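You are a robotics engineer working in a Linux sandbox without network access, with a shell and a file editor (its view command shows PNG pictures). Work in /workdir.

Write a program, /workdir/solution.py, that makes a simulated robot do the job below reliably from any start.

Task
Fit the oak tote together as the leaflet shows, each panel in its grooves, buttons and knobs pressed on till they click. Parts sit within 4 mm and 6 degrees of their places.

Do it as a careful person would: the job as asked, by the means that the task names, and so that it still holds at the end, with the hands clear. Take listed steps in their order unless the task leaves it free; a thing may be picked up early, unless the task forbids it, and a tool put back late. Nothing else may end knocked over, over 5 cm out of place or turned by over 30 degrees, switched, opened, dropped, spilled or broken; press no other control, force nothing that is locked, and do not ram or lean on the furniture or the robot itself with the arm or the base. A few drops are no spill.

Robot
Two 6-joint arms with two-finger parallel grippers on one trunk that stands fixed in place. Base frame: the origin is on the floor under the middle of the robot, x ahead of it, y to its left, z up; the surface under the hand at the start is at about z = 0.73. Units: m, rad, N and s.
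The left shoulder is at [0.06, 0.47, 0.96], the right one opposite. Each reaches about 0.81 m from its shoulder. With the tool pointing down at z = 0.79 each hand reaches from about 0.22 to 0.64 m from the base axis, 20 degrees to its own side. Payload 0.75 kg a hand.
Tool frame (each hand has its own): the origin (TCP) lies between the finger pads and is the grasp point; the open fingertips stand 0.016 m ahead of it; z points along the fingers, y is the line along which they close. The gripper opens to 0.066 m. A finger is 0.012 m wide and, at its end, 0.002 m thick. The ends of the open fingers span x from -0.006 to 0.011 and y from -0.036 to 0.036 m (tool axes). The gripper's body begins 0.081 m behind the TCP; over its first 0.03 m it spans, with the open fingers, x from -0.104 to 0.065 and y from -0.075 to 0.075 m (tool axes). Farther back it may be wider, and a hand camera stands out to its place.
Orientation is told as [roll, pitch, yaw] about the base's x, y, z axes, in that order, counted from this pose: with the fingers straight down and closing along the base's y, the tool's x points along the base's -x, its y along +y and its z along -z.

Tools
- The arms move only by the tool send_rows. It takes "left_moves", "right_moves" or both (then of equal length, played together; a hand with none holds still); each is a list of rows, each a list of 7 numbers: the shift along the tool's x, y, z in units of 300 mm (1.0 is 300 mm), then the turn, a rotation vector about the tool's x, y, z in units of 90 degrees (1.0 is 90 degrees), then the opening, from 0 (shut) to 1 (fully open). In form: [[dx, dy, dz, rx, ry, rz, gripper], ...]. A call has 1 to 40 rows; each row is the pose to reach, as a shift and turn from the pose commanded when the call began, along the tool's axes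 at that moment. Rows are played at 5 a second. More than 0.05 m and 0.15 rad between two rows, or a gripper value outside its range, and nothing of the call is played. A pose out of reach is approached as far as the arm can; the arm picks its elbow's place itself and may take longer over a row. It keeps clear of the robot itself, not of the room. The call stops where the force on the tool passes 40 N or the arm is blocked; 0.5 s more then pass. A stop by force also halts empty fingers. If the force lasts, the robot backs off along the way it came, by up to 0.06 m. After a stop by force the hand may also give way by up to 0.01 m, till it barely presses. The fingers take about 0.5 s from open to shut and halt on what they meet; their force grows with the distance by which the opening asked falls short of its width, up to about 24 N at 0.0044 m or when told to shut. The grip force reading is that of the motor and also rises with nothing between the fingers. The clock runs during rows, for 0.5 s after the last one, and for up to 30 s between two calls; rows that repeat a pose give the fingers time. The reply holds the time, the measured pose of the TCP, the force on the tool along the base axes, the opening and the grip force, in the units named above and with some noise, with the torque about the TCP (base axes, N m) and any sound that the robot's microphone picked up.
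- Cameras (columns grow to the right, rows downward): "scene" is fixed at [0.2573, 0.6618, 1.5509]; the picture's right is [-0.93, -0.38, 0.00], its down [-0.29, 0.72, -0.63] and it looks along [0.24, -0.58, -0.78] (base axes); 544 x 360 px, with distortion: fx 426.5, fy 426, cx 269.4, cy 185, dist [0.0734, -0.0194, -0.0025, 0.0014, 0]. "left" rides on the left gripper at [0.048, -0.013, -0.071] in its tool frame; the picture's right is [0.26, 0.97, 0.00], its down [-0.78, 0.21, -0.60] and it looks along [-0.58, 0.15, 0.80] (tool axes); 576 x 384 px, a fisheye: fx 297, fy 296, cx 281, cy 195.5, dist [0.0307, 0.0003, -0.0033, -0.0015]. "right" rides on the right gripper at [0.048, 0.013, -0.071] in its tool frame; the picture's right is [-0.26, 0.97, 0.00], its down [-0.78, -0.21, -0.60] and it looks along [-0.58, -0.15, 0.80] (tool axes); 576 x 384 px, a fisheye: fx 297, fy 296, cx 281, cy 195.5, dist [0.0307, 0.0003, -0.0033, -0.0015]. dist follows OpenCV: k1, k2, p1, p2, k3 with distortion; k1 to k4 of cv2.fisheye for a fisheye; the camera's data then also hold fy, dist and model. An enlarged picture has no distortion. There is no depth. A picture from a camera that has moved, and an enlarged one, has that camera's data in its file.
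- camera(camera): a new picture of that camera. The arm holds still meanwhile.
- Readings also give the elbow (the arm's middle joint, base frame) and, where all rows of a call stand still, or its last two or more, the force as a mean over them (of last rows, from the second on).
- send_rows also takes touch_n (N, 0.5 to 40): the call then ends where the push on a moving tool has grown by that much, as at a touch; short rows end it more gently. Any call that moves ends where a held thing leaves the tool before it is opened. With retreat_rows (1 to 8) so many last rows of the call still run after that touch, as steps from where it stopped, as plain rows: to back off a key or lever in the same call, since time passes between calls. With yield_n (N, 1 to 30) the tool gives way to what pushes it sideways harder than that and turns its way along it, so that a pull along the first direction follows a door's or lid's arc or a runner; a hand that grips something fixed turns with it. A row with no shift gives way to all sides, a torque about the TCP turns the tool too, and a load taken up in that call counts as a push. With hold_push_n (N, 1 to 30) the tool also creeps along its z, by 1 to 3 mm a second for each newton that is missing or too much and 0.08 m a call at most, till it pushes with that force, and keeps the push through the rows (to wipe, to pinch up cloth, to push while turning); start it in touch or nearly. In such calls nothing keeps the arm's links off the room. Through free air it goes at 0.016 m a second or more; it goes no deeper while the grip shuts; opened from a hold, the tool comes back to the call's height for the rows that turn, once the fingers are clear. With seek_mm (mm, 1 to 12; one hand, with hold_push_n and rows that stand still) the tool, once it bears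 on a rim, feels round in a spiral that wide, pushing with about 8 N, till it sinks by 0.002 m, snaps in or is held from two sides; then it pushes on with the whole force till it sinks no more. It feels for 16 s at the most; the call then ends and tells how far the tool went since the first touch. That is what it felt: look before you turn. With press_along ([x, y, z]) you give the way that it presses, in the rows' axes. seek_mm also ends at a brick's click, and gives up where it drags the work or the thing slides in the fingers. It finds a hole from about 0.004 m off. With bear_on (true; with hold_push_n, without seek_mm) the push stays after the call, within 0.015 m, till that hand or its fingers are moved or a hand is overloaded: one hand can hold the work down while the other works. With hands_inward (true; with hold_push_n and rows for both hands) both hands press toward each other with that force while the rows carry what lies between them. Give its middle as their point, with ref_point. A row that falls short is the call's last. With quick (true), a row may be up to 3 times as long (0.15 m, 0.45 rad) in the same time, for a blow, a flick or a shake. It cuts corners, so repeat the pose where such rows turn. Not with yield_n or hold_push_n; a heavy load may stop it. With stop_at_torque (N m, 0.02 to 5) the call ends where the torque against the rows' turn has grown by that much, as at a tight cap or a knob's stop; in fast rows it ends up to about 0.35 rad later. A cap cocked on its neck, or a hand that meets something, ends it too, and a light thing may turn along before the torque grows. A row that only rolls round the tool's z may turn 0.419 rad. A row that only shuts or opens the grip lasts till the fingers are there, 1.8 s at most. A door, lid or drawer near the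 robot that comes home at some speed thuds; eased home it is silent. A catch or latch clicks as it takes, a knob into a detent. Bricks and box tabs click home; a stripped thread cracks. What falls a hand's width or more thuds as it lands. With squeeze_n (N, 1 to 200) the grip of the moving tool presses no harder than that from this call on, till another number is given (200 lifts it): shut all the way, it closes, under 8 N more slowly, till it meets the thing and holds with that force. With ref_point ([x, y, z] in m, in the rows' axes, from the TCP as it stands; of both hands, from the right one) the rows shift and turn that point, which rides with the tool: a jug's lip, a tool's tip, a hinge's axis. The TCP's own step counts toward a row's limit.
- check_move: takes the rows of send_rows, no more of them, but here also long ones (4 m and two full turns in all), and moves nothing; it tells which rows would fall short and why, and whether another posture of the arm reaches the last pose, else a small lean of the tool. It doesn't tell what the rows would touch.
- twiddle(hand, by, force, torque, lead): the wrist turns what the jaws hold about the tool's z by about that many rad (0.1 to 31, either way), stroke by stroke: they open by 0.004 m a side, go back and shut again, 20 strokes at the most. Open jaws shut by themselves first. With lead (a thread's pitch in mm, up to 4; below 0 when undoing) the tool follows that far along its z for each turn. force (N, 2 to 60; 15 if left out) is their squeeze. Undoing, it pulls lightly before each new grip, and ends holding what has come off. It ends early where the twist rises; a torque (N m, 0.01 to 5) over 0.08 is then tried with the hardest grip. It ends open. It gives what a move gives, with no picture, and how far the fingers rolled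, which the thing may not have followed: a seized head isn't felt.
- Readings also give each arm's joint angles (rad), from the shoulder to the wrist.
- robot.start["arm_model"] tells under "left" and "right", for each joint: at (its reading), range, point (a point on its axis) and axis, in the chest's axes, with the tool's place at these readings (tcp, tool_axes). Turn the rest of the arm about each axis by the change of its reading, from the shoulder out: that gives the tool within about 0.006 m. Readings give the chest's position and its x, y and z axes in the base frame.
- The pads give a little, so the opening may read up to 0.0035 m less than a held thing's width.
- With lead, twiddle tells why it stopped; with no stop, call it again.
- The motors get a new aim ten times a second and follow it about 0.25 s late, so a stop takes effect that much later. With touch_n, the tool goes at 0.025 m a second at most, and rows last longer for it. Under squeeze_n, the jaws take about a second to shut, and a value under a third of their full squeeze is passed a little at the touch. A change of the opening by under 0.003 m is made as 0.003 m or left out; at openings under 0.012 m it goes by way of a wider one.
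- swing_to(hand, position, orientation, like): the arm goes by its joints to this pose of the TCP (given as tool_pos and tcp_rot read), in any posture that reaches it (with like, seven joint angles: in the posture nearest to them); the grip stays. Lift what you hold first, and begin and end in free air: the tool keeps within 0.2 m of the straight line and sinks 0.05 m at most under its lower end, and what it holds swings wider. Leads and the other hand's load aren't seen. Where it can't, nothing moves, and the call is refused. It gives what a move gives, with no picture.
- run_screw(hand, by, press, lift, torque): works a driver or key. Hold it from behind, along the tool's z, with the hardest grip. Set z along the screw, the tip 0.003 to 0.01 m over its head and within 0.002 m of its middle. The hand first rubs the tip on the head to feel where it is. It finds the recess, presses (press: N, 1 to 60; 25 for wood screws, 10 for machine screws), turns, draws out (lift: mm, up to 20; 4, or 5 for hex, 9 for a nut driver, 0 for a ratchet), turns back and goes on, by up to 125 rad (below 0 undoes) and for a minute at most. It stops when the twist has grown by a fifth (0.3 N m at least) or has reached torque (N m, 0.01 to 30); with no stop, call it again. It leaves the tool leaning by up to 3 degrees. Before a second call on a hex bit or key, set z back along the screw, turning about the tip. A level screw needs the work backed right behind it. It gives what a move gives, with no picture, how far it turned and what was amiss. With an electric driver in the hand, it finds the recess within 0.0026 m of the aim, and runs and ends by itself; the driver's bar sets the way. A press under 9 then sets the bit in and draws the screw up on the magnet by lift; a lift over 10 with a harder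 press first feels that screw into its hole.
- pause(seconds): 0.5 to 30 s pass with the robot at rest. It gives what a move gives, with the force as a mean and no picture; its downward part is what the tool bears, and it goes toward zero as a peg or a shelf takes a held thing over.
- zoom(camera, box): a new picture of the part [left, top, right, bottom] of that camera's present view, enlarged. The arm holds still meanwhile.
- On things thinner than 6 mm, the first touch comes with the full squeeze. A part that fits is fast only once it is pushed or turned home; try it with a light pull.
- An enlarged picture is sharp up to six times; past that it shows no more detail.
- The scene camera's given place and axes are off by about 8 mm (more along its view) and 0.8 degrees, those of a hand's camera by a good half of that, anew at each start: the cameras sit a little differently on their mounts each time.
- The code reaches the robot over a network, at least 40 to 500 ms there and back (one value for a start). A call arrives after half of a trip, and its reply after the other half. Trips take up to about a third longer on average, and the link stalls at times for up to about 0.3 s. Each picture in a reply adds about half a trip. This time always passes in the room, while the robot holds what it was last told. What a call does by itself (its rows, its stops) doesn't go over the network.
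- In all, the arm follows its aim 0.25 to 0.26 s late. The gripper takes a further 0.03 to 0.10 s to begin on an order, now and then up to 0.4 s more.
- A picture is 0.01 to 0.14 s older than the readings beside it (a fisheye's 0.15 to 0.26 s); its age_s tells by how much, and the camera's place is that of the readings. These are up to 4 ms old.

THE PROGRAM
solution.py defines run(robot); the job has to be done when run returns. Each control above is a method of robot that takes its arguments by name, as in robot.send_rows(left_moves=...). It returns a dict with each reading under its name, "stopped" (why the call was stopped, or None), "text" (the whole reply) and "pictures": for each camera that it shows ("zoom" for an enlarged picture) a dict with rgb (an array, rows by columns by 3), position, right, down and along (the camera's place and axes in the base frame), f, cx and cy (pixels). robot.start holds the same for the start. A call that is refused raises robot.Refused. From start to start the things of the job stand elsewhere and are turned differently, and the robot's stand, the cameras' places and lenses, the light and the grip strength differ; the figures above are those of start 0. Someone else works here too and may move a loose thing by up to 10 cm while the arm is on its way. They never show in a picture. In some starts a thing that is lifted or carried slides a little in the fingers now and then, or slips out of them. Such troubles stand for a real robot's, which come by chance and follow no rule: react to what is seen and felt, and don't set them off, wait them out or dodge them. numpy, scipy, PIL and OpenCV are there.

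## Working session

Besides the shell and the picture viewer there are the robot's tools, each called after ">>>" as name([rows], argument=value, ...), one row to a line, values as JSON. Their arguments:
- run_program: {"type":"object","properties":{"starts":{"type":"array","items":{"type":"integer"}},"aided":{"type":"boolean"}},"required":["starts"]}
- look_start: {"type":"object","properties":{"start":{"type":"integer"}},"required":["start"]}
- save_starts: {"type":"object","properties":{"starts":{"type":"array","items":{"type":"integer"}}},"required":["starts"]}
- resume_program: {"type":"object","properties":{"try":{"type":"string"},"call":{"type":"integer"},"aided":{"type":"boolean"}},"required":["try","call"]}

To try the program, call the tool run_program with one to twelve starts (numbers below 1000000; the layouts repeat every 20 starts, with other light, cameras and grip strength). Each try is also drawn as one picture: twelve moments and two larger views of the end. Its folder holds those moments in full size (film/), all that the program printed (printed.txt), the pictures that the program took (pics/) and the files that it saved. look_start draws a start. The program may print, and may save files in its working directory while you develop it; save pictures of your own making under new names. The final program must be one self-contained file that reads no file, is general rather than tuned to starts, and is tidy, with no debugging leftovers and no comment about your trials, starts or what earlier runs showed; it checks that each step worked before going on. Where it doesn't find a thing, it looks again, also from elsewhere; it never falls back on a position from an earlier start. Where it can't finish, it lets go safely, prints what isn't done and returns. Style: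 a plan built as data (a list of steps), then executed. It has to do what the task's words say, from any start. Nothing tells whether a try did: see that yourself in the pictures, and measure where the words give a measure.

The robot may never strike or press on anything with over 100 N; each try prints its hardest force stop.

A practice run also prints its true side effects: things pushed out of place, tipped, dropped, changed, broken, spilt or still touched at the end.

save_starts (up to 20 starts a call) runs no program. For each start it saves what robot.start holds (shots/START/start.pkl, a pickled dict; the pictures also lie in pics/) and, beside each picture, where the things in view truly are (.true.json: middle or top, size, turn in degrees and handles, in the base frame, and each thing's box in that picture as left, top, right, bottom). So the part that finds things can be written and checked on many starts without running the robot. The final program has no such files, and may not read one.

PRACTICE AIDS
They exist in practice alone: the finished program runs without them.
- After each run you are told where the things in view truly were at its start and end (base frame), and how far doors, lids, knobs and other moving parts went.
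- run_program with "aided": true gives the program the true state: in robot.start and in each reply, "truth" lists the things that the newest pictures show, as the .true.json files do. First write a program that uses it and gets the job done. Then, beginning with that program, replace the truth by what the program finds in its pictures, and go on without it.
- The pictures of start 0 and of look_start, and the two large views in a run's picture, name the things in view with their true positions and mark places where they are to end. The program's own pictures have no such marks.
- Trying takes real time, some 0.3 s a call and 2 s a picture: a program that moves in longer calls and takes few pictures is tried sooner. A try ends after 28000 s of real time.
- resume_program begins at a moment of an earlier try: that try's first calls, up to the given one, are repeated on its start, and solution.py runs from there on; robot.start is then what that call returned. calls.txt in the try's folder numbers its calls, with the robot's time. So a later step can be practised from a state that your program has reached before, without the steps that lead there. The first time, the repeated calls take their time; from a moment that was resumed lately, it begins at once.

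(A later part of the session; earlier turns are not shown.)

```bash
cd /workdir; cat src/a_geom.py src/b_kin.py src/c_fit.py
```

```text
import itertools
import math

import cv2
import numpy as np
from scipy import ndimage
from scipy.linalg import block_diag
from scipy.sparse.csgraph import dijkstra
from scipy.spatial import ConvexHull
from scipy.spatial.distance import cdist
from scipy.spatial.transform import Rotation

# --------------------------------------------------------------------------------------
# Poses (4 x 4 matrices, metres) and cameras
# --------------------------------------------------------------------------------------
EX, EY, EZ = np.eye(3)
MM = 0.001
DEG = math.pi / 180
TOOL_DOWN = np.diag([-1.0, 1.0, -1.0])


def unit(v):
    v = np.asarray(v, float)
    return v / (np.linalg.norm(v, axis=-1, keepdims=True) + 1e-12)


def norm(v):
    return float(np.linalg.norm(v))


def first(pair):
    return pair[0]


def wrap(angle, period=2 * math.pi):
    return (angle + period / 2) % period - period / 2


def rot(vec):
    return cv2.Rodrigues(np.asarray(vec, float).reshape(3, 1))[0]


def about(axis, angles):
    """Rotations about the x, y or z axis (0, 1, 2) for an array of angles."""
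    angles = np.asarray(angles, float)
    R = np.zeros(angles.shape + (3, 3))
    i, j = (axis + 1) % 3, (axis + 2) % 3
    R[..., axis, axis] = 1
    R[..., i, i] = R[..., j, j] = np.cos(angles)
    R[..., j, i] = np.sin(angles)
    R[..., i, j] = -R[..., j, i]
    return R


def rotvec(R):
    return Rotation.from_matrix(R[..., :3, :3]).as_rotvec()


def pose(R=None, p=(0, 0, 0)):
    """A pose, or an array of poses, from rotations and places."""
    R, p = np.eye(3) if R is None else R[..., :3, :3], np.asarray(p, float)
    T = np.zeros(np.broadcast_shapes(R.shape[:-2], p.shape[:-1]) + (4, 4))
    T[..., :3, :3], T[..., :3, 3], T[..., 3, 3] = R, p, 1
    return T


def shift(x=0.0, y=0.0, z=0.0):
    return pose(None, (x, y, z))


def upright(p, yaw=0.0):
    return pose(about(2, yaw), p)


def moved(T, d):
    return pose(T, T[..., :3, 3] + d)


def inv(T):
    R = np.swapaxes(T[..., :3, :3], -1, -2)
    return pose(R, -(R @ T[..., :3, 3:])[..., 0])


def apply(T, pts):
    return np.asarray(pts, float) @ T[:3, :3].T + T[:3, 3]


def twist(v, pivot=np.zeros(3)):
    """The motion that turns by v[3:] about the pivot and shifts it by v[:3]."""
    R = rot(v[3:])
    return pose(R, v[:3] + pivot - R @ pivot)


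def untwist(T, pivot=np.zeros(3)):
    return np.r_[apply(T, pivot) - pivot, rotvec(T)]


def turns(count):
    return upright((0, 0, 0), np.arange(count) * 2 * math.pi / count)


def yaw_of(T):
    return math.atan2(T[1, 0], T[0, 0])


def turn_between(A, B):
    return np.arccos(np.clip((np.sum(A[..., :3, :3] * B[..., :3, :3], (-1, -2)) - 1) / 2, -1, 1))


def blend(A, B, s):
    return pose(A[:3, :3] @ rot(s * rotvec(A[:3, :3].T @ B[:3, :3])), (1 - s) * A[:3, 3] + s * B[:3, 3])


def axes_from(z, y):
    """Rotation with the given z axis and a y axis as near to y as it can be."""
    z = unit(z)
    y = unit(y - z * np.dot(y, z))
    return np.column_stack([np.cross(y, z), y, z])


def nearest_rotation(M):
    U, _, Vt = np.linalg.svd(M)
    return U @ Vt


def spread(shifts, turns, axes=np.eye(3)):
    """Covariance of a motion from its standard deviations, in mm and degrees, along the given axes."""
    A = np.kron(np.eye(2), axes[:3, :3])
    return A @ np.diag(np.r_[np.ones(3) * shifts * MM, np.ones(3) * turns * DEG] ** 2) @ A.T


def lever_to(start, end):
    """Turns a twist about one point into the same twist about another."""
    A = np.eye(6)
    A[:3, 3:] = np.cross(np.eye(3), end - start).T
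    return A


def carried(cov, start, end):
    """The covariance of a twist about one point, told about another."""
    A = lever_to(start, end)
    return A @ cov @ A.T


class Picture:
    """One picture with its lens; `told` is the camera's pose as the robot gives it, `T` the corrected one."""

    def __init__(self, data):
        self.rgb = np.ascontiguousarray(data["rgb"])
        self.h, self.w = self.rgb.shape[:2]
        self.f = np.array([data["f"], data.get("fy", data["f"])], float)
        self.c = np.array([data["cx"], data["cy"]], float)
        self.fisheye = np.array(data["dist"], float) if data.get("model") == "fisheye" else None
        self.told = pose(nearest_rotation(np.column_stack([data["right"], data["down"], data["along"]])),
                         data["position"])
        self.T = self.told.copy()
        self.screens = []
        self.tones = None

    def bent(self, t):
        k, t2 = self.fisheye, t * t
        return 1 + t2 * (k[0] + t2 * (k[1] + t2 * (k[2] + t2 * k[3])))

    def pixels(self, P):
        """Pixels of points given in the camera's frame."""
        P = np.asarray(P, float)
        if self.fisheye is None:
            return P[..., :2] / np.maximum(P[..., 2:], 1e-4) * self.f + self.c
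        r = np.hypot(P[..., 0], P[..., 1]) + 1e-12
        t = np.minimum(np.arctan2(r, P[..., 2]), 1.6)
        return P[..., :2] * (t * self.bent(t) / r)[..., None] * self.f + self.c

    def rays(self, uv):
        """Unit directions, in the camera's frame, of pixels."""
        flat = (np.asarray(uv, float) - self.c) / self.f
        if self.fisheye is None:
            return unit(np.concatenate([flat, np.ones(flat.shape[:-1] + (1,))], -1))
        t = d = np.linalg.norm(flat, axis=-1) + 1e-12
        for _ in range(8):
            t = d / self.bent(t)
        return np.concatenate([flat * (np.sin(t) / d)[..., None], np.cos(t)[..., None]], -1)

    def project(self, pts):
        return self.pixels(apply(inv(self.T), pts))

    def on_level(self, uv, z):
        """Where the rays of these pixels meet the level plane at height z."""
        d = self.rays(uv) @ self.T[:3, :3].T
        return self.T[:3, 3] + d * ((z - self.T[2, 3]) / np.minimum(d[..., 2:], -1e-3))

    def inside(self, uv, margin=0):
        return ((uv[..., 0] >= margin) & (uv[..., 0] <= self.w - 1 - margin)
                & (uv[..., 1] >= margin) & (uv[..., 1] <= self.h - 1 - margin))

    def tone(self):
        """The picture in channels in which an edge counts alike in light and in shade."""
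        if self.tones is None:
            v = np.log(cv2.GaussianBlur(self.rgb.astype(np.float32), (0, 0), 0.7) + 20)
            chroma = cv2.GaussianBlur(np.dstack([v[..., 0] - v[..., 2], v[..., 0] - v[..., 1]]), (0, 0), 0.8)
            self.tones = np.dstack([v.mean(2), chroma * np.float32([1.0, 1.2])])
        return self.tones


# --------------------------------------------------------------------------------------
# Kinematics of one arm (waist, shoulder, elbow, ball wrist) and distances between boxes
# --------------------------------------------------------------------------------------
JOINTS = [0, 1, 3, 4, 5, 6]


class Chain:
    """All methods take arrays of postures or poses as well as single ones."""

    def __init__(self, model, chest):
        at = np.array(model["at"])[JOINTS]
        points = np.array(model["point"])[JOINTS] + chest
        axes = unit(np.array(model["axis"])[JOINTS])
        self.range = np.array(model["range"])[JOINTS]
        self.shoulder = points[1]
        self.upper, self.fore = norm(points[2] - points[1]), norm(points[4] - points[2])
        self.hand = norm(np.array(model["tcp"]) + chest - points[4])
        self.crank = math.asin(np.dot(np.cross(EZ, unit(points[2] - points[1])), axes[1])) - at[1]
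        self.sense = float(np.sign(axes[0][2]))

    def frames(self, q):
        """Poses of the forearm (at the elbow) and of the tool, and the six joints' axes."""
        q = np.asarray(q, float)
        R0 = about(2, self.sense * q[..., 0])
        R1 = R0 @ about(1, q[..., 1] + self.crank)
        R2 = R0 @ about(1, q[..., 1] + q[..., 2])
        R3 = R2 @ about(2, self.sense * q[..., 3])
        R4 = R3 @ about(1, q[..., 4])
        R5 = R4 @ about(2, self.sense * q[..., 5])
        elbow = self.shoulder + R1[..., 2] * self.upper
        tcp = elbow + R2[..., 2] * self.fore + R5[..., 2] * self.hand
        axes = [R0[..., 2] * self.sense, R0[..., 1], R0[..., 1], R2[..., 2] * self.sense, R3[..., 1],
                R4[..., 2] * self.sense]
        return pose(R2, elbow), pose(R5, tcp), np.stack(axes, -2)

    def tool(self, q):
        return self.frames(q)[1]

    def jacobian(self, q):
        """How each joint moves the tool: shift of the TCP and turn, in base axes."""
        fore, tool, axes = self.frames(q)
        wrist = tool[:3, 3] - tool[:3, 2] * self.hand
        points = np.array([self.shoulder, self.shoulder, fore[:3, 3], wrist, wrist, wrist])
        return np.vstack([np.cross(axes, tool[:3, 3] - points).T, axes.T])

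    def solve(self, T):
        """Joint angles for tool poses; a pose beyond reach gives a straight elbow."""
        w = T[..., :3, 3] - self.hand * T[..., :3, 2] - self.shoulder
        a, b = self.upper, self.fore
        d = np.clip(np.linalg.norm(w, axis=-1), 0.05, a + b - 1e-9)
        bend = math.pi - np.arccos((a * a + b * b - d * d) / (2 * a * b))
        lean = (np.arctan2(np.hypot(w[..., 0], w[..., 1]), w[..., 2])
                - np.arccos((a * a + d * d - b * b) / (2 * a * d)))
        heading = np.arctan2(w[..., 1], w[..., 0])
        M = np.swapaxes(about(2, heading) @ about(1, lean + bend), -1, -2) @ T[..., :3, :3]
        return np.stack([heading * self.sense, lean - self.crank, bend + self.crank,
                         np.arctan2(M[..., 1, 2], M[..., 0, 2]) * self.sense, np.arccos(np.clip(M[..., 2, 2], -1, 1)),
                         np.arctan2(M[..., 2, 1], -M[..., 2, 0]) * self.sense], -1)

    def room(self, q):
        """The angle left to the nearest joint limit, straight elbow or straight wrist."""
        limits = np.minimum(q - self.range[:, 0], self.range[:, 1] - q).min(-1) - 0.04
        return np.minimum(limits, np.minimum(q[..., 2] - self.crank - 0.22, q[..., 4] - 0.22))


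class Boxes:
    """Oriented boxes: poses T (..., n, 4, 4) and half sizes (n, 3)."""

    def __init__(self, T=np.zeros((0, 4, 4)), half=np.zeros((0, 3))):
        self.T, self.half = T, half

    @staticmethod
    def between(corners):
        """From pairs of lowest and highest corners."""
        corners = np.array(corners, float).reshape(-1, 2, 3)
        return Boxes(pose(None, corners.mean(1)), np.abs(corners[:, 1] - corners[:, 0]) / 2)

    def at(self, T):
        return Boxes(T[..., None, :, :] @ self.T, self.half)

    def __add__(self, other):
        lead = np.broadcast_shapes(self.T.shape[:-3], other.T.shape[:-3])
        return Boxes(np.concatenate([np.broadcast_to(b.T, lead + b.T.shape[-3:]) for b in (self, other)], -3),
                     np.vstack([self.half, other.half]))

    def bounds(self):
        return self.T[..., :3, 3], (np.abs(self.T[..., :3, :3]) @ self.half[..., None])[..., 0]

    def gap(self, fixed, most=0.03):
        """Least distance (up to `most`) to the fixed boxes, for each placing of these boxes."""
        flat = Boxes(self.T.reshape((-1,) + self.T.shape[-3:]), self.half)
        (c, e), (fc, fe) = flat.bounds(), fixed.bounds()
        out = np.full(len(c), most)
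        near = np.ones(c.shape[:2] + (len(fc),), bool)
        for k in range(3):
            near &= np.abs(c[:, :, None, k] - fc[:, k]) < e[:, :, None, k] + (fe[:, k] + most)
        m, i, j = np.nonzero(near)
        if len(m):
            X = inv(fixed.T)[j] @ flat.T[m, i]
            R, t, a, b = X[:, :3, :3], X[:, :3, 3], fixed.half[j], self.half[i]
            Q = np.abs(R)
            best = np.maximum((np.abs(t) - a - np.einsum("nij,nj->ni", Q, b)).max(1),
                              (np.abs(np.einsum("nij,ni->nj", R, t)) - b - np.einsum("nij,ni->nj", Q, a)).max(1))
            nxt, prv = [1, 2, 0], [2, 0, 1]
            across = (np.abs(t[:, prv, None] * R[:, nxt] - t[:, nxt, None] * R[:, prv])
                      - a[:, nxt, None] * Q[:, prv] - a[:, prv, None] * Q[:, nxt]
                      - b[:, None, nxt] * Q[:, :, prv] - b[:, None, prv] * Q[:, :, nxt])
            size = np.sqrt(np.maximum(1 - R * R, 1e-9))
            np.minimum.at(out, m, np.maximum(best, np.where(size > 0.05, across / size, -1).max((1, 2))))
        return out.reshape(self.T.shape[:-3])


# --------------------------------------------------------------------------------------
# Shapes, and fitting their edges to pictures
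# --------------------------------------------------------------------------------------
class Shape:
    """Edges to be seen, convex pieces that hide what lies behind them, and boxes to keep clear of."""

    def __init__(self, spacing):
        self.spacing = spacing
        self.P, self.D, self.id = np.zeros((0, 3)), np.zeros((0, 3)), np.zeros(0, int)
        self.cores = np.zeros((0, 2, 3))
        self.hulls, self.skins = [], []
        self.bulk = Boxes()
        self.extent = np.zeros((0, 3))

    def add(self, P, D, ids):
        self.P, self.D = np.vstack([self.P, P]), np.vstack([self.D, D])
        self.id = np.r_[self.id, self.id.max(initial=-1) + 1 + ids]
        return self

    def line(self, a, b):
        a, b = np.array(a, float), np.array(b, float)
        n = max(3, int(norm(b - a) / self.spacing))
        return self.add(a + np.outer((np.arange(n) + 1) / (n + 1), b - a), np.tile(unit(b - a), (n, 1)),
                        np.zeros(n, int))

    def loop(self, corners, z):
        for a, b in zip(corners, corners[1:] + corners[:1]):
            self.line((*a, z), (*b, z))
        return self

    def prism(self, corners, z0, z1):
        for c in corners:
            self.line((*c, z0), (*c, z1))
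        return self.loop(corners, z0).loop(corners, z1)

    def ring(self, x, y, z, r):
        n = max(16, int(6.3 * r / self.spacing))
        a = np.arange(n) * 2 * math.pi / n
        return self.add(np.column_stack([x + r * np.cos(a), y + r * np.sin(a), np.full(n, z)]),
                        np.column_stack([-np.sin(a), np.cos(a), 0 * a]), np.arange(n) * 4 // n)

    def hull(self, points):
        planes = ConvexHull(points).equations
        self.hulls.append(planes[np.unique(np.round(planes, 4), axis=0, return_index=True)[1]])
        self.extent = np.vstack([self.extent, points])
        return self

    def lathe(self, profile):
        """A convex body of revolution about the z axis, from (radius, height) pairs."""
        a = np.arange(48) * math.pi / 24
        skin = np.array([[r * math.cos(t), r * math.sin(t), z] for r, z in profile for t in a])
        self.skins.append(skin)
        return self.hull(skin[::4])

    def core(self, lo, hi):
        self.cores = np.vstack([self.cores, [[lo, hi]]])
        self.extent = np.vstack([self.extent, list(itertools.product(*zip(lo, hi)))])
        return self

    def fill(self, lo, hi):
        self.bulk += Boxes.between([lo, hi])
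        return self

    def block(self, lo, hi):
        corners = [(lo[0], lo[1]), (hi[0], lo[1]), (hi[0], hi[1]), (lo[0], hi[1])]
        return self.prism(corners, lo[2], hi[2]).core(lo, hi).fill(lo, hi)

    def edges(self, eye):
        """Points, directions and line numbers of the edges as seen from `eye` (shape's frame)."""
        parts = [(self.P, self.D, self.id)]
        for k, skin in enumerate(self.skins):
            view = axes_from(skin.mean(0) - eye, unit([0.31, 0.57, 0.76]))
            flat = (skin - eye) @ view
            rim = skin[cv2.convexHull((1000 * flat[:, :2] / flat[:, 2:]).astype(np.float32), returnPoints=False)[:, 0]]
            rim = np.vstack([rim, rim[:1]])
            steps = np.diff(rim, axis=0)
            run = np.r_[0, np.cumsum(np.linalg.norm((steps @ view)[:, :2], axis=1))]
            n = max(24, int(run[-1] / self.spacing))
            at = (np.arange(n) + 0.5) / n * run[-1]
            P = np.column_stack([np.interp(at, run, rim[:, i]) for i in range(3)])
            D = unit(steps[np.searchsorted(run, at) - 1] @ view * [1, 1, 0]) @ view.T
            parts.append((P, D, 500 + 10 * k + np.arange(n) * 8 // n))
        return [np.concatenate(x) for x in zip(*parts)]


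def square(x, y, hx, hy=None):
    hy = hx if hy is None else hy
    return [(x - hx, y - hy), (x + hx, y - hy), (x + hx, y + hy), (x - hx, y + hy)]


def hidden(eye, pts, solids, slack=0.4 * MM):
    """Which points are hidden from the eye by these (shape, pose) pairs."""
    out = np.zeros(len(pts), bool)
    for shape, T in solids:
        Ti = inv(T)
        o = apply(Ti, eye)
        d = apply(Ti, pts) - o
        d[np.abs(d) < 1e-9] = 1e-9
        if len(shape.cores):
            t0 = (shape.cores[:, 0] + slack - o)[:, None] / d
            t1 = (shape.cores[:, 1] - slack - o)[:, None] / d
            enter, leave = np.minimum(t0, t1).max(2), np.maximum(t0, t1).min(2)
            out |= ((enter < leave) & (enter < 1) & (leave > 0)).any(0)
        for planes in shape.hulls:
            rate = d @ planes[:, :3].T
            t = -(planes[:, :3] @ o + planes[:, 3] + slack) / np.where(np.abs(rate) < 1e-12, 1e-12, rate)
            enter, leave = np.where(rate < 0, t, -1).max(1), np.where(rate < 0, 9, t).min(1)
            out |= (enter < leave) & (enter < 1) & (leave > 0)
    return out


def in_view(pic, solids):
    """The solids that may show in the picture."""
    Ti, out = inv(pic.T), []
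    for shape, T in solids:
        if len(shape.extent):
            C = apply(Ti @ T, shape.extent)
            uv = pic.pixels(C)
            if (C[:, 2] > 0).any() and (uv.max(0) > 0).all() and (uv.min(0) < (pic.w, pic.h)).all():
                out.append((shape, T))
    return out


def sample(image, uv):
    flat = uv.reshape(len(uv), -1, 2).astype(np.float32)
    out = cv2.remap(image, flat, None, cv2.INTER_LINEAR, borderMode=cv2.BORDER_REPLICATE)
    return out.reshape(uv.shape[:-1] + image.shape[2:])


def edge_points(pic, movers, solids, limit):
    """Visible edge points of the movers: place, pixel, normal in the picture, line number."""
    eye = pic.T[:3, 3]
    parts = []
    for k, (shape, T) in enumerate(movers):
        P, D, ids = shape.edges(apply(inv(T), eye))
        parts.append((apply(T, P), D @ T[:3, :3].T, ids + 1000 * k))
    P, D, ids = (np.concatenate(x) for x in zip(*parts))
    C = apply(inv(pic.T), P)
    uv = pic.pixels(C)
    step = pic.project(P + D * 1e-4) - uv
    size = np.linalg.norm(step, axis=1) * np.linalg.norm(C, axis=1) / pic.f[0] / 1e-4
    keep = np.flatnonzero((C[:, 2] > 0.015) & pic.inside(uv, 5) & (size > 0.2))
    cells = np.floor(uv[keep] / 3).astype(int) @ [1, 1000] + ids[keep] * 1000000
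    keep = keep[np.sort(np.unique(cells, return_index=True)[1])]
    keep = keep[~hidden(eye, P[keep], movers)]
    keep = keep[~hidden(eye, P[keep], solids + [(s, pic.T @ T) for s, T in pic.screens])]
    if len(keep) > limit:
        keep = keep[np.linspace(0, len(keep) - 1, limit).astype(int)]
    tangent = unit(step[keep])
    return P[keep], uv[keep], np.column_stack([-tangent[:, 1], tangent[:, 0]]), ids[keep]


def edge_candidates(pic, uv, normal, reach, most=5):
    """For each point, the offsets along its normal at which an edge crosses, and their strengths."""
    across = np.arange(-reach - 2, reach + 3, dtype=float)
    tangent = np.column_stack([normal[:, 1], -normal[:, 0]])
    grid = (uv[:, None, None] + normal[:, None, None] * across[None, :, None, None]
            + tangent[:, None, None] * np.array([-2.0, 0.0, 2.0])[None, None, :, None])
    strip = sample(pic.tone(), grid)
    line = strip.mean(2)
    g = np.linalg.norm(line[:, 2:] - line[:, :-2], axis=-1) / 2
    sideways = np.linalg.norm(strip[:, 2:-2, 2] - strip[:, 2:-2, 0], axis=-1) / 4
    slope = g * np.exp(line[:, 1:-1, 0])
    a, b, c, g = slope[:, :-2], slope[:, 1:-1], slope[:, 2:], g[:, 1:-1]
    strength = g ** 2 / (g ** 2 + 0.02 ** 2) * g / (g + 0.02) * g ** 2 / (g ** 2 + 1.5 * sideways ** 2 + 1e-9)
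    strength *= (b > a) & (b >= c)
    offset = across[2:-2] + np.clip(0.5 * (a - c) / np.minimum(a - 2 * b + c, -1e-9), -0.5, 0.5)
    best = np.argsort(-strength, axis=1)[:, :most]
    return np.take_along_axis(offset, best, 1), np.take_along_axis(strength, best, 1)


def measure(views, movers, pivot, cov, limit, least):
    """For the visible edge points: how a motion shifts them, and where edges were found beside them."""
    rows = []
    for pic, solids in views:
        P, uv, normal, ids = edge_points(pic, movers, solids, limit)
        if len(P) < 4:
            continue
        slope = np.stack([np.sum((pic.project(P + e * 1e-5) - uv) * normal, 1) for e in np.eye(3)], 1) / 1e-5
        J = np.hstack([slope, np.cross(P - pivot, slope)])
        reach = int(np.clip(2.5 * np.percentile(np.sqrt(np.sum(J @ cov * J, 1)), 90), least, 45))
        offset, strength = edge_candidates(pic, uv, normal, reach, 3 + reach // 6)
        pad = ((0, 0), (0, 10 - offset.shape[1]))
        rows.append((J, np.pad(offset, pad), np.pad(strength, pad), ids + 100000 * len(rows)))
    if not rows:
        return None
    J, offset, strength, ids = (np.concatenate(x) for x in zip(*rows))
    used = strength.any(0)
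    return (J, offset[:, used], strength[:, used], ids) if used.any() else None


def climb(J, offset, strength, weight, starts, widths, pull):
    """Moves many guesses at once uphill on the edge agreement; `pull` is the prior's whitened mean."""
    x = starts.astype(np.float32)
    J, offset, strength = (v.astype(np.float32) for v in (J, offset, strength))
    JJ = (J[:, :, None] * J[:, None, :]).reshape(len(J), 36)
    for width in widths:
        r = offset[None] - (x @ J.T)[..., None]
        w = strength * np.exp(np.maximum(-0.5 / width ** 2 * r * r, -20))
        total = w.sum(2)
        k = weight / (total + 0.15) / width ** 2
        H = ((k * total) @ JJ).reshape(-1, 6, 6).astype(float) + np.eye(6)
        x = (x + np.linalg.solve(H, ((k * (w * r).sum(2)) @ J - (x - pull))[..., None])[..., 0]).astype(np.float32)
    r = offset[None] - (x @ J.T)[..., None]
    agree = (strength * np.exp(np.maximum(-0.5 / widths[-1] ** 2 * r * r, -20))).max(2)
    return x, H, agree


class Fit:
    """Finds the rigid motion that lays the movers' edges on those in the pictures.

    `cov` is the covariance of that motion (shift, then turn about `pivot`, in base axes).
    `score` is the share of the edges that were found, `support` their amount, `info` the inverse covariance."""

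    def __init__(self, pics, movers, solids, pivot, cov, guesses=60, limit=260):
        self.pivot = pivot = np.array(pivot, float)
        self.motion, self.twist, self.info, self.cov = np.eye(4), np.zeros(6), np.zeros((6, 6)), cov
        self.score = self.support = self.surprise = 0.0
        views = [(pic, in_view(pic, solids)) for pic in pics]
        values, vectors = np.linalg.eigh(cov)
        root = vectors * np.sqrt(np.maximum(values, 1e-14))
        total = np.zeros(6)
        for stage in range(3):
            now = twist(total, pivot)
            data = measure(views, [(s, now @ T) for s, T in movers], pivot + total[:3],
                           cov * (1, 0.01, 0)[stage], limit * (1, 2, 2)[stage], (4, 5, 3)[stage])
            if data is None:
                return
            J, offset, strength, ids = data
            _, index, counts = np.unique(ids, return_inverse=True, return_counts=True)
            weight = (1 / np.sqrt(counts[index])).astype(np.float32)
            J, pull = J @ root, np.linalg.solve(root, -total)
            starts, widths = np.zeros((1, 6)), (1.5, 1.2, 1.0, 1.0) if stage == 1 else (1.0, 0.8, 0.8, 0.8)
            if stage == 0:
                starts = np.random.default_rng(0).normal(size=(guesses, 6)) * np.linspace(0, 1.2, guesses)[:, None]
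                widths = np.geomspace(np.clip(0.35 * np.median(np.linalg.norm(J, axis=1)), 1.5, 6), 1.1, 9)
            x, H, agree = climb(J, offset, strength, weight, starts, widths, pull)
            best = int(np.argmax(agree @ weight - 0.25 * np.sum((x - pull) ** 2, 1)))
            step = root @ x[best]
            total = np.r_[total[:3] + step[:3], rotvec(rot(step[3:]) @ rot(total[3:]))]
        unroot = np.linalg.inv(root)
        self.motion, self.twist = twist(total, pivot), total
        self.info = unroot.T @ (H[best] - np.eye(6)) @ unroot
        self.cov = root @ np.linalg.inv(H[best]) @ root.T
        self.support = float(agree[best] @ weight)
        self.score, self.surprise = self.support / float(weight.sum()), norm(unroot @ total)


class Belief:
    """A joint Gaussian over named small motions about one pivot, narrowed picture by picture."""

    def __init__(self, pivot, priors):
        self.pivot, self.names = pivot, list(priors)
        self.mean, self.cov = np.zeros(6 * len(priors)), block_diag(*priors.values())

    def sum_of(self, names):
        return np.kron([[float(name in names) for name in self.names]], np.eye(6))

    def motion(self, *names):
        return twist(self.sum_of(names) @ self.mean, self.pivot)

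    def doubt(self, *names):
        return self.sum_of(names) @ self.cov @ self.sum_of(names).T

    def observe(self, pic, movers, names, solids, least=0.3):
        """Fits the movers, which the named motions together displace, and takes a good fit in."""
        now = self.motion(*names)
        movers = [(shape, now @ T) for shape, T in movers]
        middle = np.mean([apply(T, shape.extent.mean(0)) for shape, T in movers], 0)
        blur = spread((0.1, 0.1, 0.8), 0.15, axes_from(middle - pic.T[:3, 3], pic.T[:3, 1]))
        before = self.doubt(*names) + carried(blur, middle, self.pivot)
        found = Fit([pic], movers, solids, self.pivot, before)
        if found.score > least and found.support > 3:
            gain = self.cov @ self.sum_of(names).T @ np.linalg.inv(before)
            self.mean = self.mean + gain @ found.twist
            self.cov = self.cov + gain @ (found.cov - before) @ gain.T
        return found
```

```bash
cd /workdir; cat src/d_kit.py src/e_arm.py
```

```text
# --------------------------------------------------------------------------------------
# The kit's parts and the hand
# --------------------------------------------------------------------------------------
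POST_HALF, TENON_HALF, TENON_LENGTH, PEG_RADIUS = 12.85 * MM, 5.9 * MM, 16.2 * MM, 4.7 * MM
GROOVE_HALF, GROOVE_DEPTH = 3.35 * MM, 5.8 * MM
CORNER_BODY, CORNER_TOP, TALL_BODY, TALL_TOP = 71.2 * MM, 80.8 * MM, 139.6 * MM, 168.8 * MM
PANEL_HALF = np.array([49.9, 2.9, 34.6]) * MM
BAR_HALF, BAR_NECK, BAR_HOLE = np.array([73, 13, 9.6]) * MM, 43.5 * MM, 5 * MM
BASE_HALF, BOARD, HOLE_HALF, PITCH = np.array([78, 136]) * MM, 19.5 * MM, 6.75 * MM, 116 * MM
MAT, MAT_HALF, STAND_HALF = 9.2 * MM, np.array([178.5, 398]) * MM, np.array([110.2, 54.4]) * MM
BUTTON_PROFILE = np.array([(15, 0), (15.9, 1), (15.9, 12.1), (12.9, 16), (5, 17.8)]) * MM
KNOB_PROFILE = np.array([(12.1, 0), (13.1, 1), (13.1, 19.9), (10.2, 23.9), (4, 25.7)]) * MM
CAP_HOLE = 5.5 * MM
SLOTS = [upright(np.array([46 * k - 115, 0, 39.3]) * MM, math.pi / 2) for k in range(6)]
HOLES = [(x * PITCH / 2, y * PITCH) for x in (-1, 1) for y in (-1, 0, 1)]


def post_shape(grooves, body, top):
    """Origin at the shoulder above the tenon; `grooves` numbers the sides, counted from +x."""
    h, w, d, t, r = POST_HALF, GROOVE_HALF, GROOVE_DEPTH, TENON_HALF, PEG_RADIUS
    shape, outline = Shape(2 * MM), []
    for k in range(4):
        R = about(2, k * math.pi / 2)
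        side = [(h, -h), (h, -w), (h - d, -w), (h - d, w), (h, w)] if k in grooves else [(h, -h)]
        outline += [tuple(R[:2, :2] @ p) for p in side]
        for a, b in [(-h, -w), (w, h)] if k in grooves else [(-h, h)]:
            corners = np.array([R @ (h - d - MM, a, 0), R @ (h, b, body)])
            shape.core(corners.min(0), corners.max(0))
    shape.prism(outline, 0, body).core((d - h, d - h, 0), (h - d, h - d, body)).fill((-h, -h, 0), (h, h, body))
    for corner in square(0, 0, t):
        shape.line((*corner, 1.3 * MM - TENON_LENGTH), (*corner, 0))
    shape.loop(square(0, 0, t), 0).loop(square(0, 0, t - 0.5 * MM), 0.5 * MM - TENON_LENGTH)
    shape.core((0.5 * MM - t, 0.5 * MM - t, -TENON_LENGTH), (t - 0.5 * MM, t - 0.5 * MM, 0))
    shape.fill((-t, -t, -TENON_LENGTH), (t, t, 0)).fill((-r, -r, body), (r, r, top)).ring(0, 0, top, r - 1.2 * MM)
    return shape.lathe([(r, body), (r, top - 1.2 * MM), (r - 1.2 * MM, top)])


def bar_shape():
    shape, (x, y, z) = Shape(2 * MM), BAR_HALF
    for side in (-1, 1):
        lo, hi = sorted((side * BAR_NECK, side * x))
        shape.block((lo, -y, -z), (hi, y, z))
        for face in (-z, z):
            shape.ring(side * PITCH / 2, 0, face, BAR_HOLE)
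    return shape.core((-BAR_NECK, 2 * MM - y, 2 * MM - z), (BAR_NECK, y - 2 * MM, z - 2 * MM)).fill(
        (-BAR_NECK, -y, -z), (BAR_NECK, y, z))


def cap_shape(profile):
    """A button or knob; origin in the middle of its underside."""
    shape, (r, h) = Shape(1.5 * MM).lathe(profile).ring(0, 0, 0, CAP_HOLE), profile.max(0)
    slab = Boxes.between([(-0.92 * r, -0.39 * r, 0), (0.92 * r, 0.39 * r, h)])
    for k in range(4):
        shape.bulk += slab.at(upright((0, 0, 0), k * math.pi / 4))
    return shape


def board_shape(half, holes, hole):
    """Origin in the middle of the top face."""
    shape = Shape(4 * MM).block((-half[0], -half[1], -BOARD), (half[0], half[1], 0))
    shape.spacing = 1.5 * MM
    for x, y in holes:
        shape.loop(square(x, y, hole), 0)
    return shape


def rack_shape(filled):
    """Origin on the mat under the middle of the row of panels."""
    shape, half = Shape(2 * MM), PANEL_HALF[[1, 0, 2]]
    for slot in SLOTS if filled else ():
        shape.block(slot[:3, 3] - half, slot[:3, 3] + half)
    cuts = [-129.5] + [-115 + 46 * k + side * 3.5 for k in range(6) for side in (-1, 1)] + [129.5]
    for y in (-34.8, 34.8):
        for a, b in zip(cuts[::2], cuts[1::2]):
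            shape.block(np.array([a, y - 8.3, 0]) * MM, np.array([b, y + 8.3, 21]) * MM)
    shape.bulk = Boxes.between(np.array([[(-129.5, y - 8.3, 0), (129.5, y + 8.3, 21)] for y in (-34.8, 34.8)]) * MM)
    return shape


def leaflet_shape():
    """Origin in the middle of the lower edge; z runs up the sheet and x points behind it."""
    shape, corners = Shape(5 * MM), [(0, -0.21, 0), (0, 0.21, 0), (0, 0.21, 0.297), (0, -0.21, 0.297)]
    for k in range(4):
        shape.line(corners[k - 1], corners[k])
    return shape.core((0, -0.21, 0), (0.002, 0.21, 0.297)).fill((0, -0.212, -0.005), (0.06, 0.212, 0.3))


SHAPES = {
    "mat": Shape(5 * MM).loop(square(0, 0, *MAT_HALF), 0).core((*-MAT_HALF, -MAT), (*MAT_HALF, 0)).fill(
        (*-MAT_HALF, -0.04), (*MAT_HALF, 0)),
    "leaflet": leaflet_shape(),
    "base": board_shape(BASE_HALF, HOLES, HOLE_HALF),
    "stand": board_shape(STAND_HALF, [(x * 85 * MM, y * 33 * MM) for x in (-1, 0, 1) for y in (-1, 1)], HOLE_HALF),
    "rack": rack_shape(False),
    "full rack": rack_shape(True),
    "tall post": post_shape((0, 2), TALL_BODY, TALL_TOP),
    "corner post": post_shape((0, 1), CORNER_BODY, CORNER_TOP),
    "panel": Shape(3 * MM).block(-PANEL_HALF, PANEL_HALF),
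    "bar": bar_shape(),
    "button": cap_shape(BUTTON_PROFILE),
    "knob": cap_shape(KNOB_PROFILE),
}

FULL_GAP = 66 * MM
FINGER_BOXES = np.array([[(-5, 0, 8), (11, 5, 16)], [(-8, 0, -2), (12, 9.5, 8)], [(-12, 0, -13), (15, 14.5, -2)],
                         [(-20, 0, -33), (22, 24, -13)], [(-29, 0, -73), (29, 30, -33)]]) * MM
FINGER_CORNERS = np.array([(-1.1, 0, 16), (8.5, 0, 16), (8.5, 2.2, 16), (-1.1, 2.2, 16), (14.4, 14.5, -13),
                           (-21.3, 5.5, -40), (-28, 6.5, -48), (28, 6.5, -50), (21, 24, -33), (-19, 24, -33),
                           (26, 30, -72), (-24, 30, -72), (26, 7, -72), (-24, 7, -72)]) * MM
FINGER_EDGES = np.array([[(-1.1, 0, 16), (8.5, 0, 16)], [(-1.1, 0, 16), (-21.3, 5.5, -40)],
                         [(8.5, 2.15, 16), (14.4, 14.5, -13)]]) * MM
FINGERS = [Shape(MM).hull(FINGER_CORNERS * (1, side, 1)) for side in (-1, 1)]
BODY_BOXES = np.array([[(-25, -77, -103), (28, 77, -72)], [(36, -28, -92), (67, 28, -66)],
                       [(20, -25, -112), (55, 25, -80)], [(-106, -27, -135), (-20, 27, -82)],
                       [(-40, -42, -230), (40, 42, -100)]]) * MM
FOREARM = Shape(MM).block((-0.035, -0.035, 0), (0.035, 0.035, 0.3))
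BODY = Shape(MM)
for lowest, highest in BODY_BOXES:
    BODY.core(lowest, highest).fill(lowest, highest)


def hand_boxes(gap):
    """The hand for one opening, or for an array of them."""
    fingers = (Boxes.between(FINGER_BOXES * (1, side, 1)).at(pose(None, np.multiply.outer(gap, side * EY / 2))) for side in (1, -1))
    return sum(fingers, Boxes()) + BODY.bulk


def finger_edges(gap):
    shape = Shape(MM)
    for side in (-1, 1):
        for a, b in (FINGER_EDGES + (0, gap / 2, 0)) * (1, side, 1):
            shape.line(a, b)
    return shape


class Thing:
    """A part or fixture and where it is taken to be."""

    def __init__(self, kind, T):
        self.kind, self.shape, self.T = kind, SHAPES[kind], T
        self.checked = self.placed = self.clicked = False
        self.judged = None

    def middle(self):
        return apply(self.T, (self.shape.extent.min(0) + self.shape.extent.max(0)) / 2)

    def size(self):
        return norm(np.ptp(self.shape.extent, axis=0))

    def corners(self):
        return apply(self.T, self.shape.extent)

    def solid(self):
        return self.shape, self.T


# --------------------------------------------------------------------------------------
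# One arm: its calibration, its motions and its camera
# --------------------------------------------------------------------------------------
class Trouble(Exception):
    """A step did not go as planned."""


SAG = np.array([[0, -9, 5, 0, 0, 0], [0, 55, 0, 0, 50, 0]]) * 1e-3      # rad a joint gives: fixed, per metre of lever
STICK = np.array([[3, 6, 5.5, 4, 3.5, 4], [0, 11, 0, 0, 0, 0]]) * 1e-3   # rad it trails its command, likewise
GIVE = np.array([0, 2.4, 3.0, 10, 10, 0]) * 1e-3                         # rad it gives for each N m
HOVER = 2.2 * MM


def camera_mount(side):
    axes = np.array([[0.256 * side, -0.7755, -0.577], [0.9667, 0.206 * side, 0.152 * side], [0, -0.5967, 0.8025]])
    return pose(nearest_rotation(axes), (0.0483, -0.0128 * side, -0.0712))


class Arm:
    """Postures q are joint readings; poses are where the tool truly is, as far as the calibration knows."""

    def __init__(self, robot, name):
        self.robot, self.name, self.side = robot, name, 1 if name == "left" else -1
        self.chain = Chain(robot.start["arm_model"][name], np.array(robot.start["chest position"]))
        self.errors = np.zeros(12)
        self.told_mount = self.mount = camera_mount(self.side)
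        self.lens = Picture(robot.start["pictures"][name])
        self.opening = FULL_GAP
        self.held, self.hold, self.snaps = None, None, 0
        self.note(robot.start)
        self.rest()

    def note(self, reply):
        self.reply = reply
        turn = Rotation.from_euler("xyz", reply[self.name + "_tcp_rot"]).as_matrix() @ TOOL_DOWN
        self.q = self.chain.solve(pose(turn, reply[self.name + "_tool_pos"]))
        self.gap = reply[self.name + "_finger_gap"]

    def rest(self):
        """Takes the present posture as the wanted one, after a call that ended on its own terms."""
        self.want, self.drive, self.trim = self.q, np.zeros(6), np.zeros(6)
        self.aim = self.command(self.q)

    def command(self, q):
        """The pose to ask for so that the joints, with their sag and friction, come to rest at q."""
        lever = -self.chain.jacobian(q)[2]
        stick = STICK[0] + STICK[1] * np.abs(lever)
        return self.chain.tool(q + self.trim - SAG[0] - SAG[1] * lever + stick * self.drive)

    def footing(self):
        return twist(self.errors[:6], self.chain.shoulder)

    def tool(self, q=None):
        return self.footing() @ self.chain.tool((self.q if q is None else q) + self.errors[6:])

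    def posture(self, T):
        return self.chain.solve(inv(self.footing()) @ T) - self.errors[6:]

    def room(self, T):
        return self.chain.room(self.posture(T))

    def boxes(self, q, gap=None, load=True):
        fore, tool, _ = self.chain.frames(q + self.errors[6:])
        hand = hand_boxes(max(self.gap, self.opening) if gap is None else gap)
        if load and self.held:
            hand += self.held.shape.bulk.at(self.hold)
        return hand.at(self.footing() @ tool) + FOREARM.bulk.at(self.footing() @ fore)

    def solids(self, q):
        """The hand and forearm, as things that hide others."""
        fore, tool, _ = self.chain.frames(q + self.errors[6:])
        fore, tool = self.footing() @ fore, self.footing() @ tool
        return [(BODY, tool), (FOREARM, fore)] + [(FINGERS[k], tool @ shift(y=(k - 0.5) * self.gap)) for k in (0, 1)]

    def send(self, aims):
        """Plays commanded poses, one a row, and tells why the call was stopped, if it was."""
        steps = inv(self.aim) @ np.array(aims)
        rows = np.column_stack([steps[:, :3, 3] / 0.3, rotvec(steps) / (math.pi / 2),
                                np.full(len(steps), self.opening / FULL_GAP)])
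        self.note(self.robot.send_rows(**{self.name + "_moves": rows.tolist()}))
        self.aim = aims[-1]
        if self.held:
            self.held.T = self.tool() @ self.hold
        self.snaps += any("snap" in line or "click" in line for line in self.reply["text"].split("\n") if "heard" in line)
        if self.reply["stopped"] or "out of reach" in self.reply["text"]:
            self.rest()
        return self.reply["stopped"]

    def follow(self, path, pace, learn=0.5):
        """Runs through the postures with a soft start and a softer end; `pace` is the longest row at each."""
        pace, path = np.broadcast_to(pace, len(path)), np.vstack([self.want, path])
        T = self.chain.tool(path)
        lengths = np.maximum(np.linalg.norm(np.diff(T[:, :3, 3], axis=0), axis=1), 0.3 * turn_between(T[1:], T[:-1]))
        run = np.r_[0, np.cumsum(np.maximum(lengths, 0.25 * np.abs(np.diff(path, axis=0)).max(1)) + 1e-9)]
        done, aims = 0.0, []
        while done < run[-1]:
            done = min(run[-1], done + min(np.interp(done, run[1:], pace), 6 * MM + done, 0.45 * (run[-1] - done) + 0.6 * MM))
            q = np.array([np.interp(done, run, path[:, j]) for j in range(6)])
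            self.drive = np.clip(self.drive + (q - self.want) / 2e-3, -1, 1)
            self.want = q
            aims.append(self.command(q))
        aims.append(aims[-1])
        for part in np.array_split(np.array(aims), -(-len(aims) // 40)):
            if self.send(part):
                return self.reply["stopped"]
        self.trim += learn * (self.want - self.q)
        return None

    def straight(self, *poses):
        """Postures along straight lines from the wanted pose through the given ones."""
        out, last = [], self.tool(self.want)
        for T in poses:
            n = 1 + int(max(norm(T[:3, 3] - last[:3, 3]) / 0.008, turn_between(T, last) / 0.04))
            out += [blend(last, T, (k + 1) / n) for k in range(n)]
            last = T
        return self.posture(np.array(out))

    def slide(self, *poses, pace=0.012, learn=0.5):
        path = self.straight(*poses)
        if self.chain.room(path).min() < -0.16 or np.abs(np.diff(np.vstack([self.want, path]), axis=0)).max() > 0.6:
            raise Trouble(f"the {self.name} hand cannot go straight there")
        return self.follow(path, pace, learn)

    def steps_to(self, T, point):
        """Joint steps that bring a point of the tool to its place at T, without and with the turn, and the rates."""
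        tool = self.tool()
        here = apply(tool, point)
        J = lever_to(tool[:3, 3], here) @ self.chain.jacobian(self.q + self.errors[6:])
        miss = np.r_[apply(T, point) - here, rotvec(T @ inv(tool))]
        return np.r_[np.linalg.solve(J[:3, :3], miss[:3]), 0, 0, 0], np.linalg.solve(J, miss), J

    def edge_in(self, T, point, tolerance, turn):
        """Works the joints against their friction till the shoulder alone would lower a point of the tool to its
        place at T. `tolerance` is a matrix that scales a level miss to the miss allowed."""
        push, ramp = np.zeros(6), np.zeros(6)
        for attempt in range(16):
            step, full, J = self.steps_to(T, point)
            rates = J[:2, [0, 2]] - np.outer(J[:2, 1], J[2, [0, 2]]) / J[2, 1]
            misses = tolerance @ rates * step[[0, 2]] / (1 + (attempt / 12) ** 2)
            height = -step[1] * J[2, 1] - step[2] * J[2, 2]
            turned = turn_between(T, self.tool()) > turn * (1 + attempt / 5)
            if height < -1.5 * MM or not turned and norm(misses.sum(1)) < 1 and 0.6 * MM < height < 4 * MM:
                return
            step = full if turned else step
            step[1] += HOVER / J[2, 1]
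            size = np.linalg.norm(misses, axis=0)
            on = np.r_[size[0] > 0.5, not 0.9 * MM < height < 3.6 * MM, size[1] > 0.5, np.abs(step[3:]) > 0.4 * turn]
            ramp = np.where(np.sign(step) * on == push, ramp + 0.25, 0)
            push = np.sign(step) * on
            self.drive, self.want = push * (0.7 + ramp), self.q + step * on
            if self.send([self.command(self.want)] * 2):
                return

    def plunge(self, T, point, depth):
        """Lowers a point of the tool by the shoulder alone, gently; tells how far below its place at T it got."""
        start, rate = self.q, self.steps_to(T, point)[2][2, 1]
        sunk = lambda: apply(T, point)[2] - apply(self.tool(), point)[2]
        way, self.drive = depth - sunk(), np.eye(6)[1]
        for extra in (0, 3 * MM, 6 * MM):
            shares = (1, 1) if extra else (0.25, 0.5, 0.75, 1, 1)
            if self.send([self.command(start - self.drive * s * (way + extra) / rate) for s in shares]):
                break
            if sunk() > depth - MM:
                break
        self.want = self.q
        return sunk()

    def bear_down(self, T, point, most, done):
        """Pushes a point of the tool down along the upright line through its place at T, harder step by step, till
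        `done` accepts its height above that place or the force reaches `most`; then eases off."""
        height = lambda: apply(self.tool(), point)[2] - apply(T, point)[2]
        lever = -self.steps_to(T, point)[2][2]
        self.drive = np.sign(lever) * (np.abs(lever) > 0.04)
        for force in np.arange(2, most + 1, 2.0):
            q = self.posture(moved(T, UP * height())) + GIVE * lever * force
            if self.send([self.command(q)] * 2) or done(height()):
                break
        self.want, self.drive = self.q, np.zeros(6)
        self.send([blend(self.aim, self.command(self.q), share) for share in (0.5, 1, 1)])

    def grip(self, opening, rows=4):
        self.opening = float(np.clip(opening, 0, FULL_GAP))
        return self.send([self.aim] * rows)

    def picture(self, points=None, margin=0.01):
        """A whole picture, or an enlarged one that takes in the points with a margin about them."""
        if points is None:
            data = self.robot.camera(camera=self.name)["pictures"][self.name]
        else:
            P = apply(inv(self.tool() @ self.mount), np.reshape(points, (-1, 3)))
            depth = np.maximum(P[:, 2:], 0.5 * np.linalg.norm(P, axis=1, keepdims=True))
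            lo, hi = ((P[:, :2] - margin) / depth).min(0), ((P[:, :2] + margin) / depth).max(0)
            (u, v), half = (lo + hi) / 2, min((hi - lo).max() / 2, 1.1)
            ends = self.lens.pixels([[u - half, v, 1], [u + half, v, 1]])
            left = int(np.clip(ends[0, 0], 0, self.lens.w - 100))
            right = int(np.clip(ends[1, 0], left + 100, self.lens.w))
            row = int(np.clip(ends[:, 1].mean(), 12, self.lens.h - 12))
            data = self.robot.zoom(camera=self.name, box=[left, row - 10, right, row + 10])["pictures"]["zoom"]
        pic = Picture(data)
        pic.arm, pic.gap, pic.q = self, self.gap, self.chain.solve(pic.told @ inv(self.told_mount))
        self.correct(pic)
        if self.held:
            self.held.T = self.tool(pic.q) @ self.hold
        return pic

    def correct(self, pic):
        pic.T = self.tool(pic.q) @ self.mount
        pic.screens = [(FINGERS[k], inv(self.mount) @ shift(y=(k - 0.5) * pic.gap)) for k in (0, 1)]

    def find_mount(self, pics):
        """Finds where the camera sits on the hand from the fingers' edges in its pictures."""
        for pic in pics:
            pic.T, pic.screens = self.told_mount, []
        found = Fit(pics, [(finger_edges(pics[0].gap), np.eye(4))], [], self.told_mount[:3, 3], spread(3.5, 0.5), 200)
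        self.mount = inv(found.motion) @ self.told_mount
        for pic in pics:
            self.correct(pic)
        return found


class Calibration:
    """Finds both arms' errors from sightings of level landmarks on the mat, and the landmarks' places with them."""

    def __init__(self, arms):
        self.arms, self.landmarks, self.sightings = arms, [], []

    def add(self, pic, landmark, found, seen):
        if landmark not in self.landmarks:
            self.landmarks.append(landmark)
        tcp = pic.arm.tool(pic.q)[:3, 3]
        cov = carried(np.linalg.inv(found.info + np.linalg.inv(spread(50, 10))), found.pivot, tcp) + spread(0.25, 0.06)
        self.sightings.append((pic.arm, pic.q, landmark, inv(pic.T) @ seen, np.linalg.inv(cov)))

    def solve(self):
        """The unknowns are each arm's footing and joint offsets, the mat's height and each landmark's place on it."""
        deviations = np.r_[[6 * MM] * 3, 0.4 * DEG, 0.4 * DEG, 0.2 * DEG, [0.7 * DEG] * 3, 2 * DEG, 2.5 * DEG, 4 * DEG]
        free = np.ones(1 + 3 * len(self.landmarks))
        prior = np.r_[deviations, deviations, free] ** -2.0
        for _ in range(6):
            H, g = np.diag(prior), -prior * np.r_[self.arms[0].errors, self.arms[1].errors, 0 * free]
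            for arm, q, landmark, seen, info in self.sightings:
                tool, k, n = arm.tool(q), 12 * self.arms.index(arm), 25 + 3 * self.landmarks.index(landmark)
                r = untwist(tool @ arm.mount @ seen @ inv(landmark.T), tool[:3, 3])
                J = np.zeros((6, len(prior)))
                J[:, k:k + 6] = lever_to(arm.chain.shoulder, tool[:3, 3])
                J[:, k + 6:k + 12] = arm.chain.jacobian(q + arm.errors[6:])
                J[:, [n, n + 1, 24, n + 2]] = -lever_to(landmark.T[:3, 3], tool[:3, 3])[:, [0, 1, 2, 5]]
                W = J.T @ info / math.sqrt(1 + r @ info @ r / 30)
                H += W @ J
                g -= W @ r
            step = np.linalg.solve(H, g)
            for k, arm in enumerate(self.arms):
                arm.errors = arm.errors + step[12 * k:12 * k + 12]
            for landmark, (x, y, yaw) in zip(self.landmarks, step[25:].reshape(-1, 3)):
                landmark.T = upright(landmark.T[:3, 3] + (x, y, step[24]), yaw_of(landmark.T) + yaw)
```

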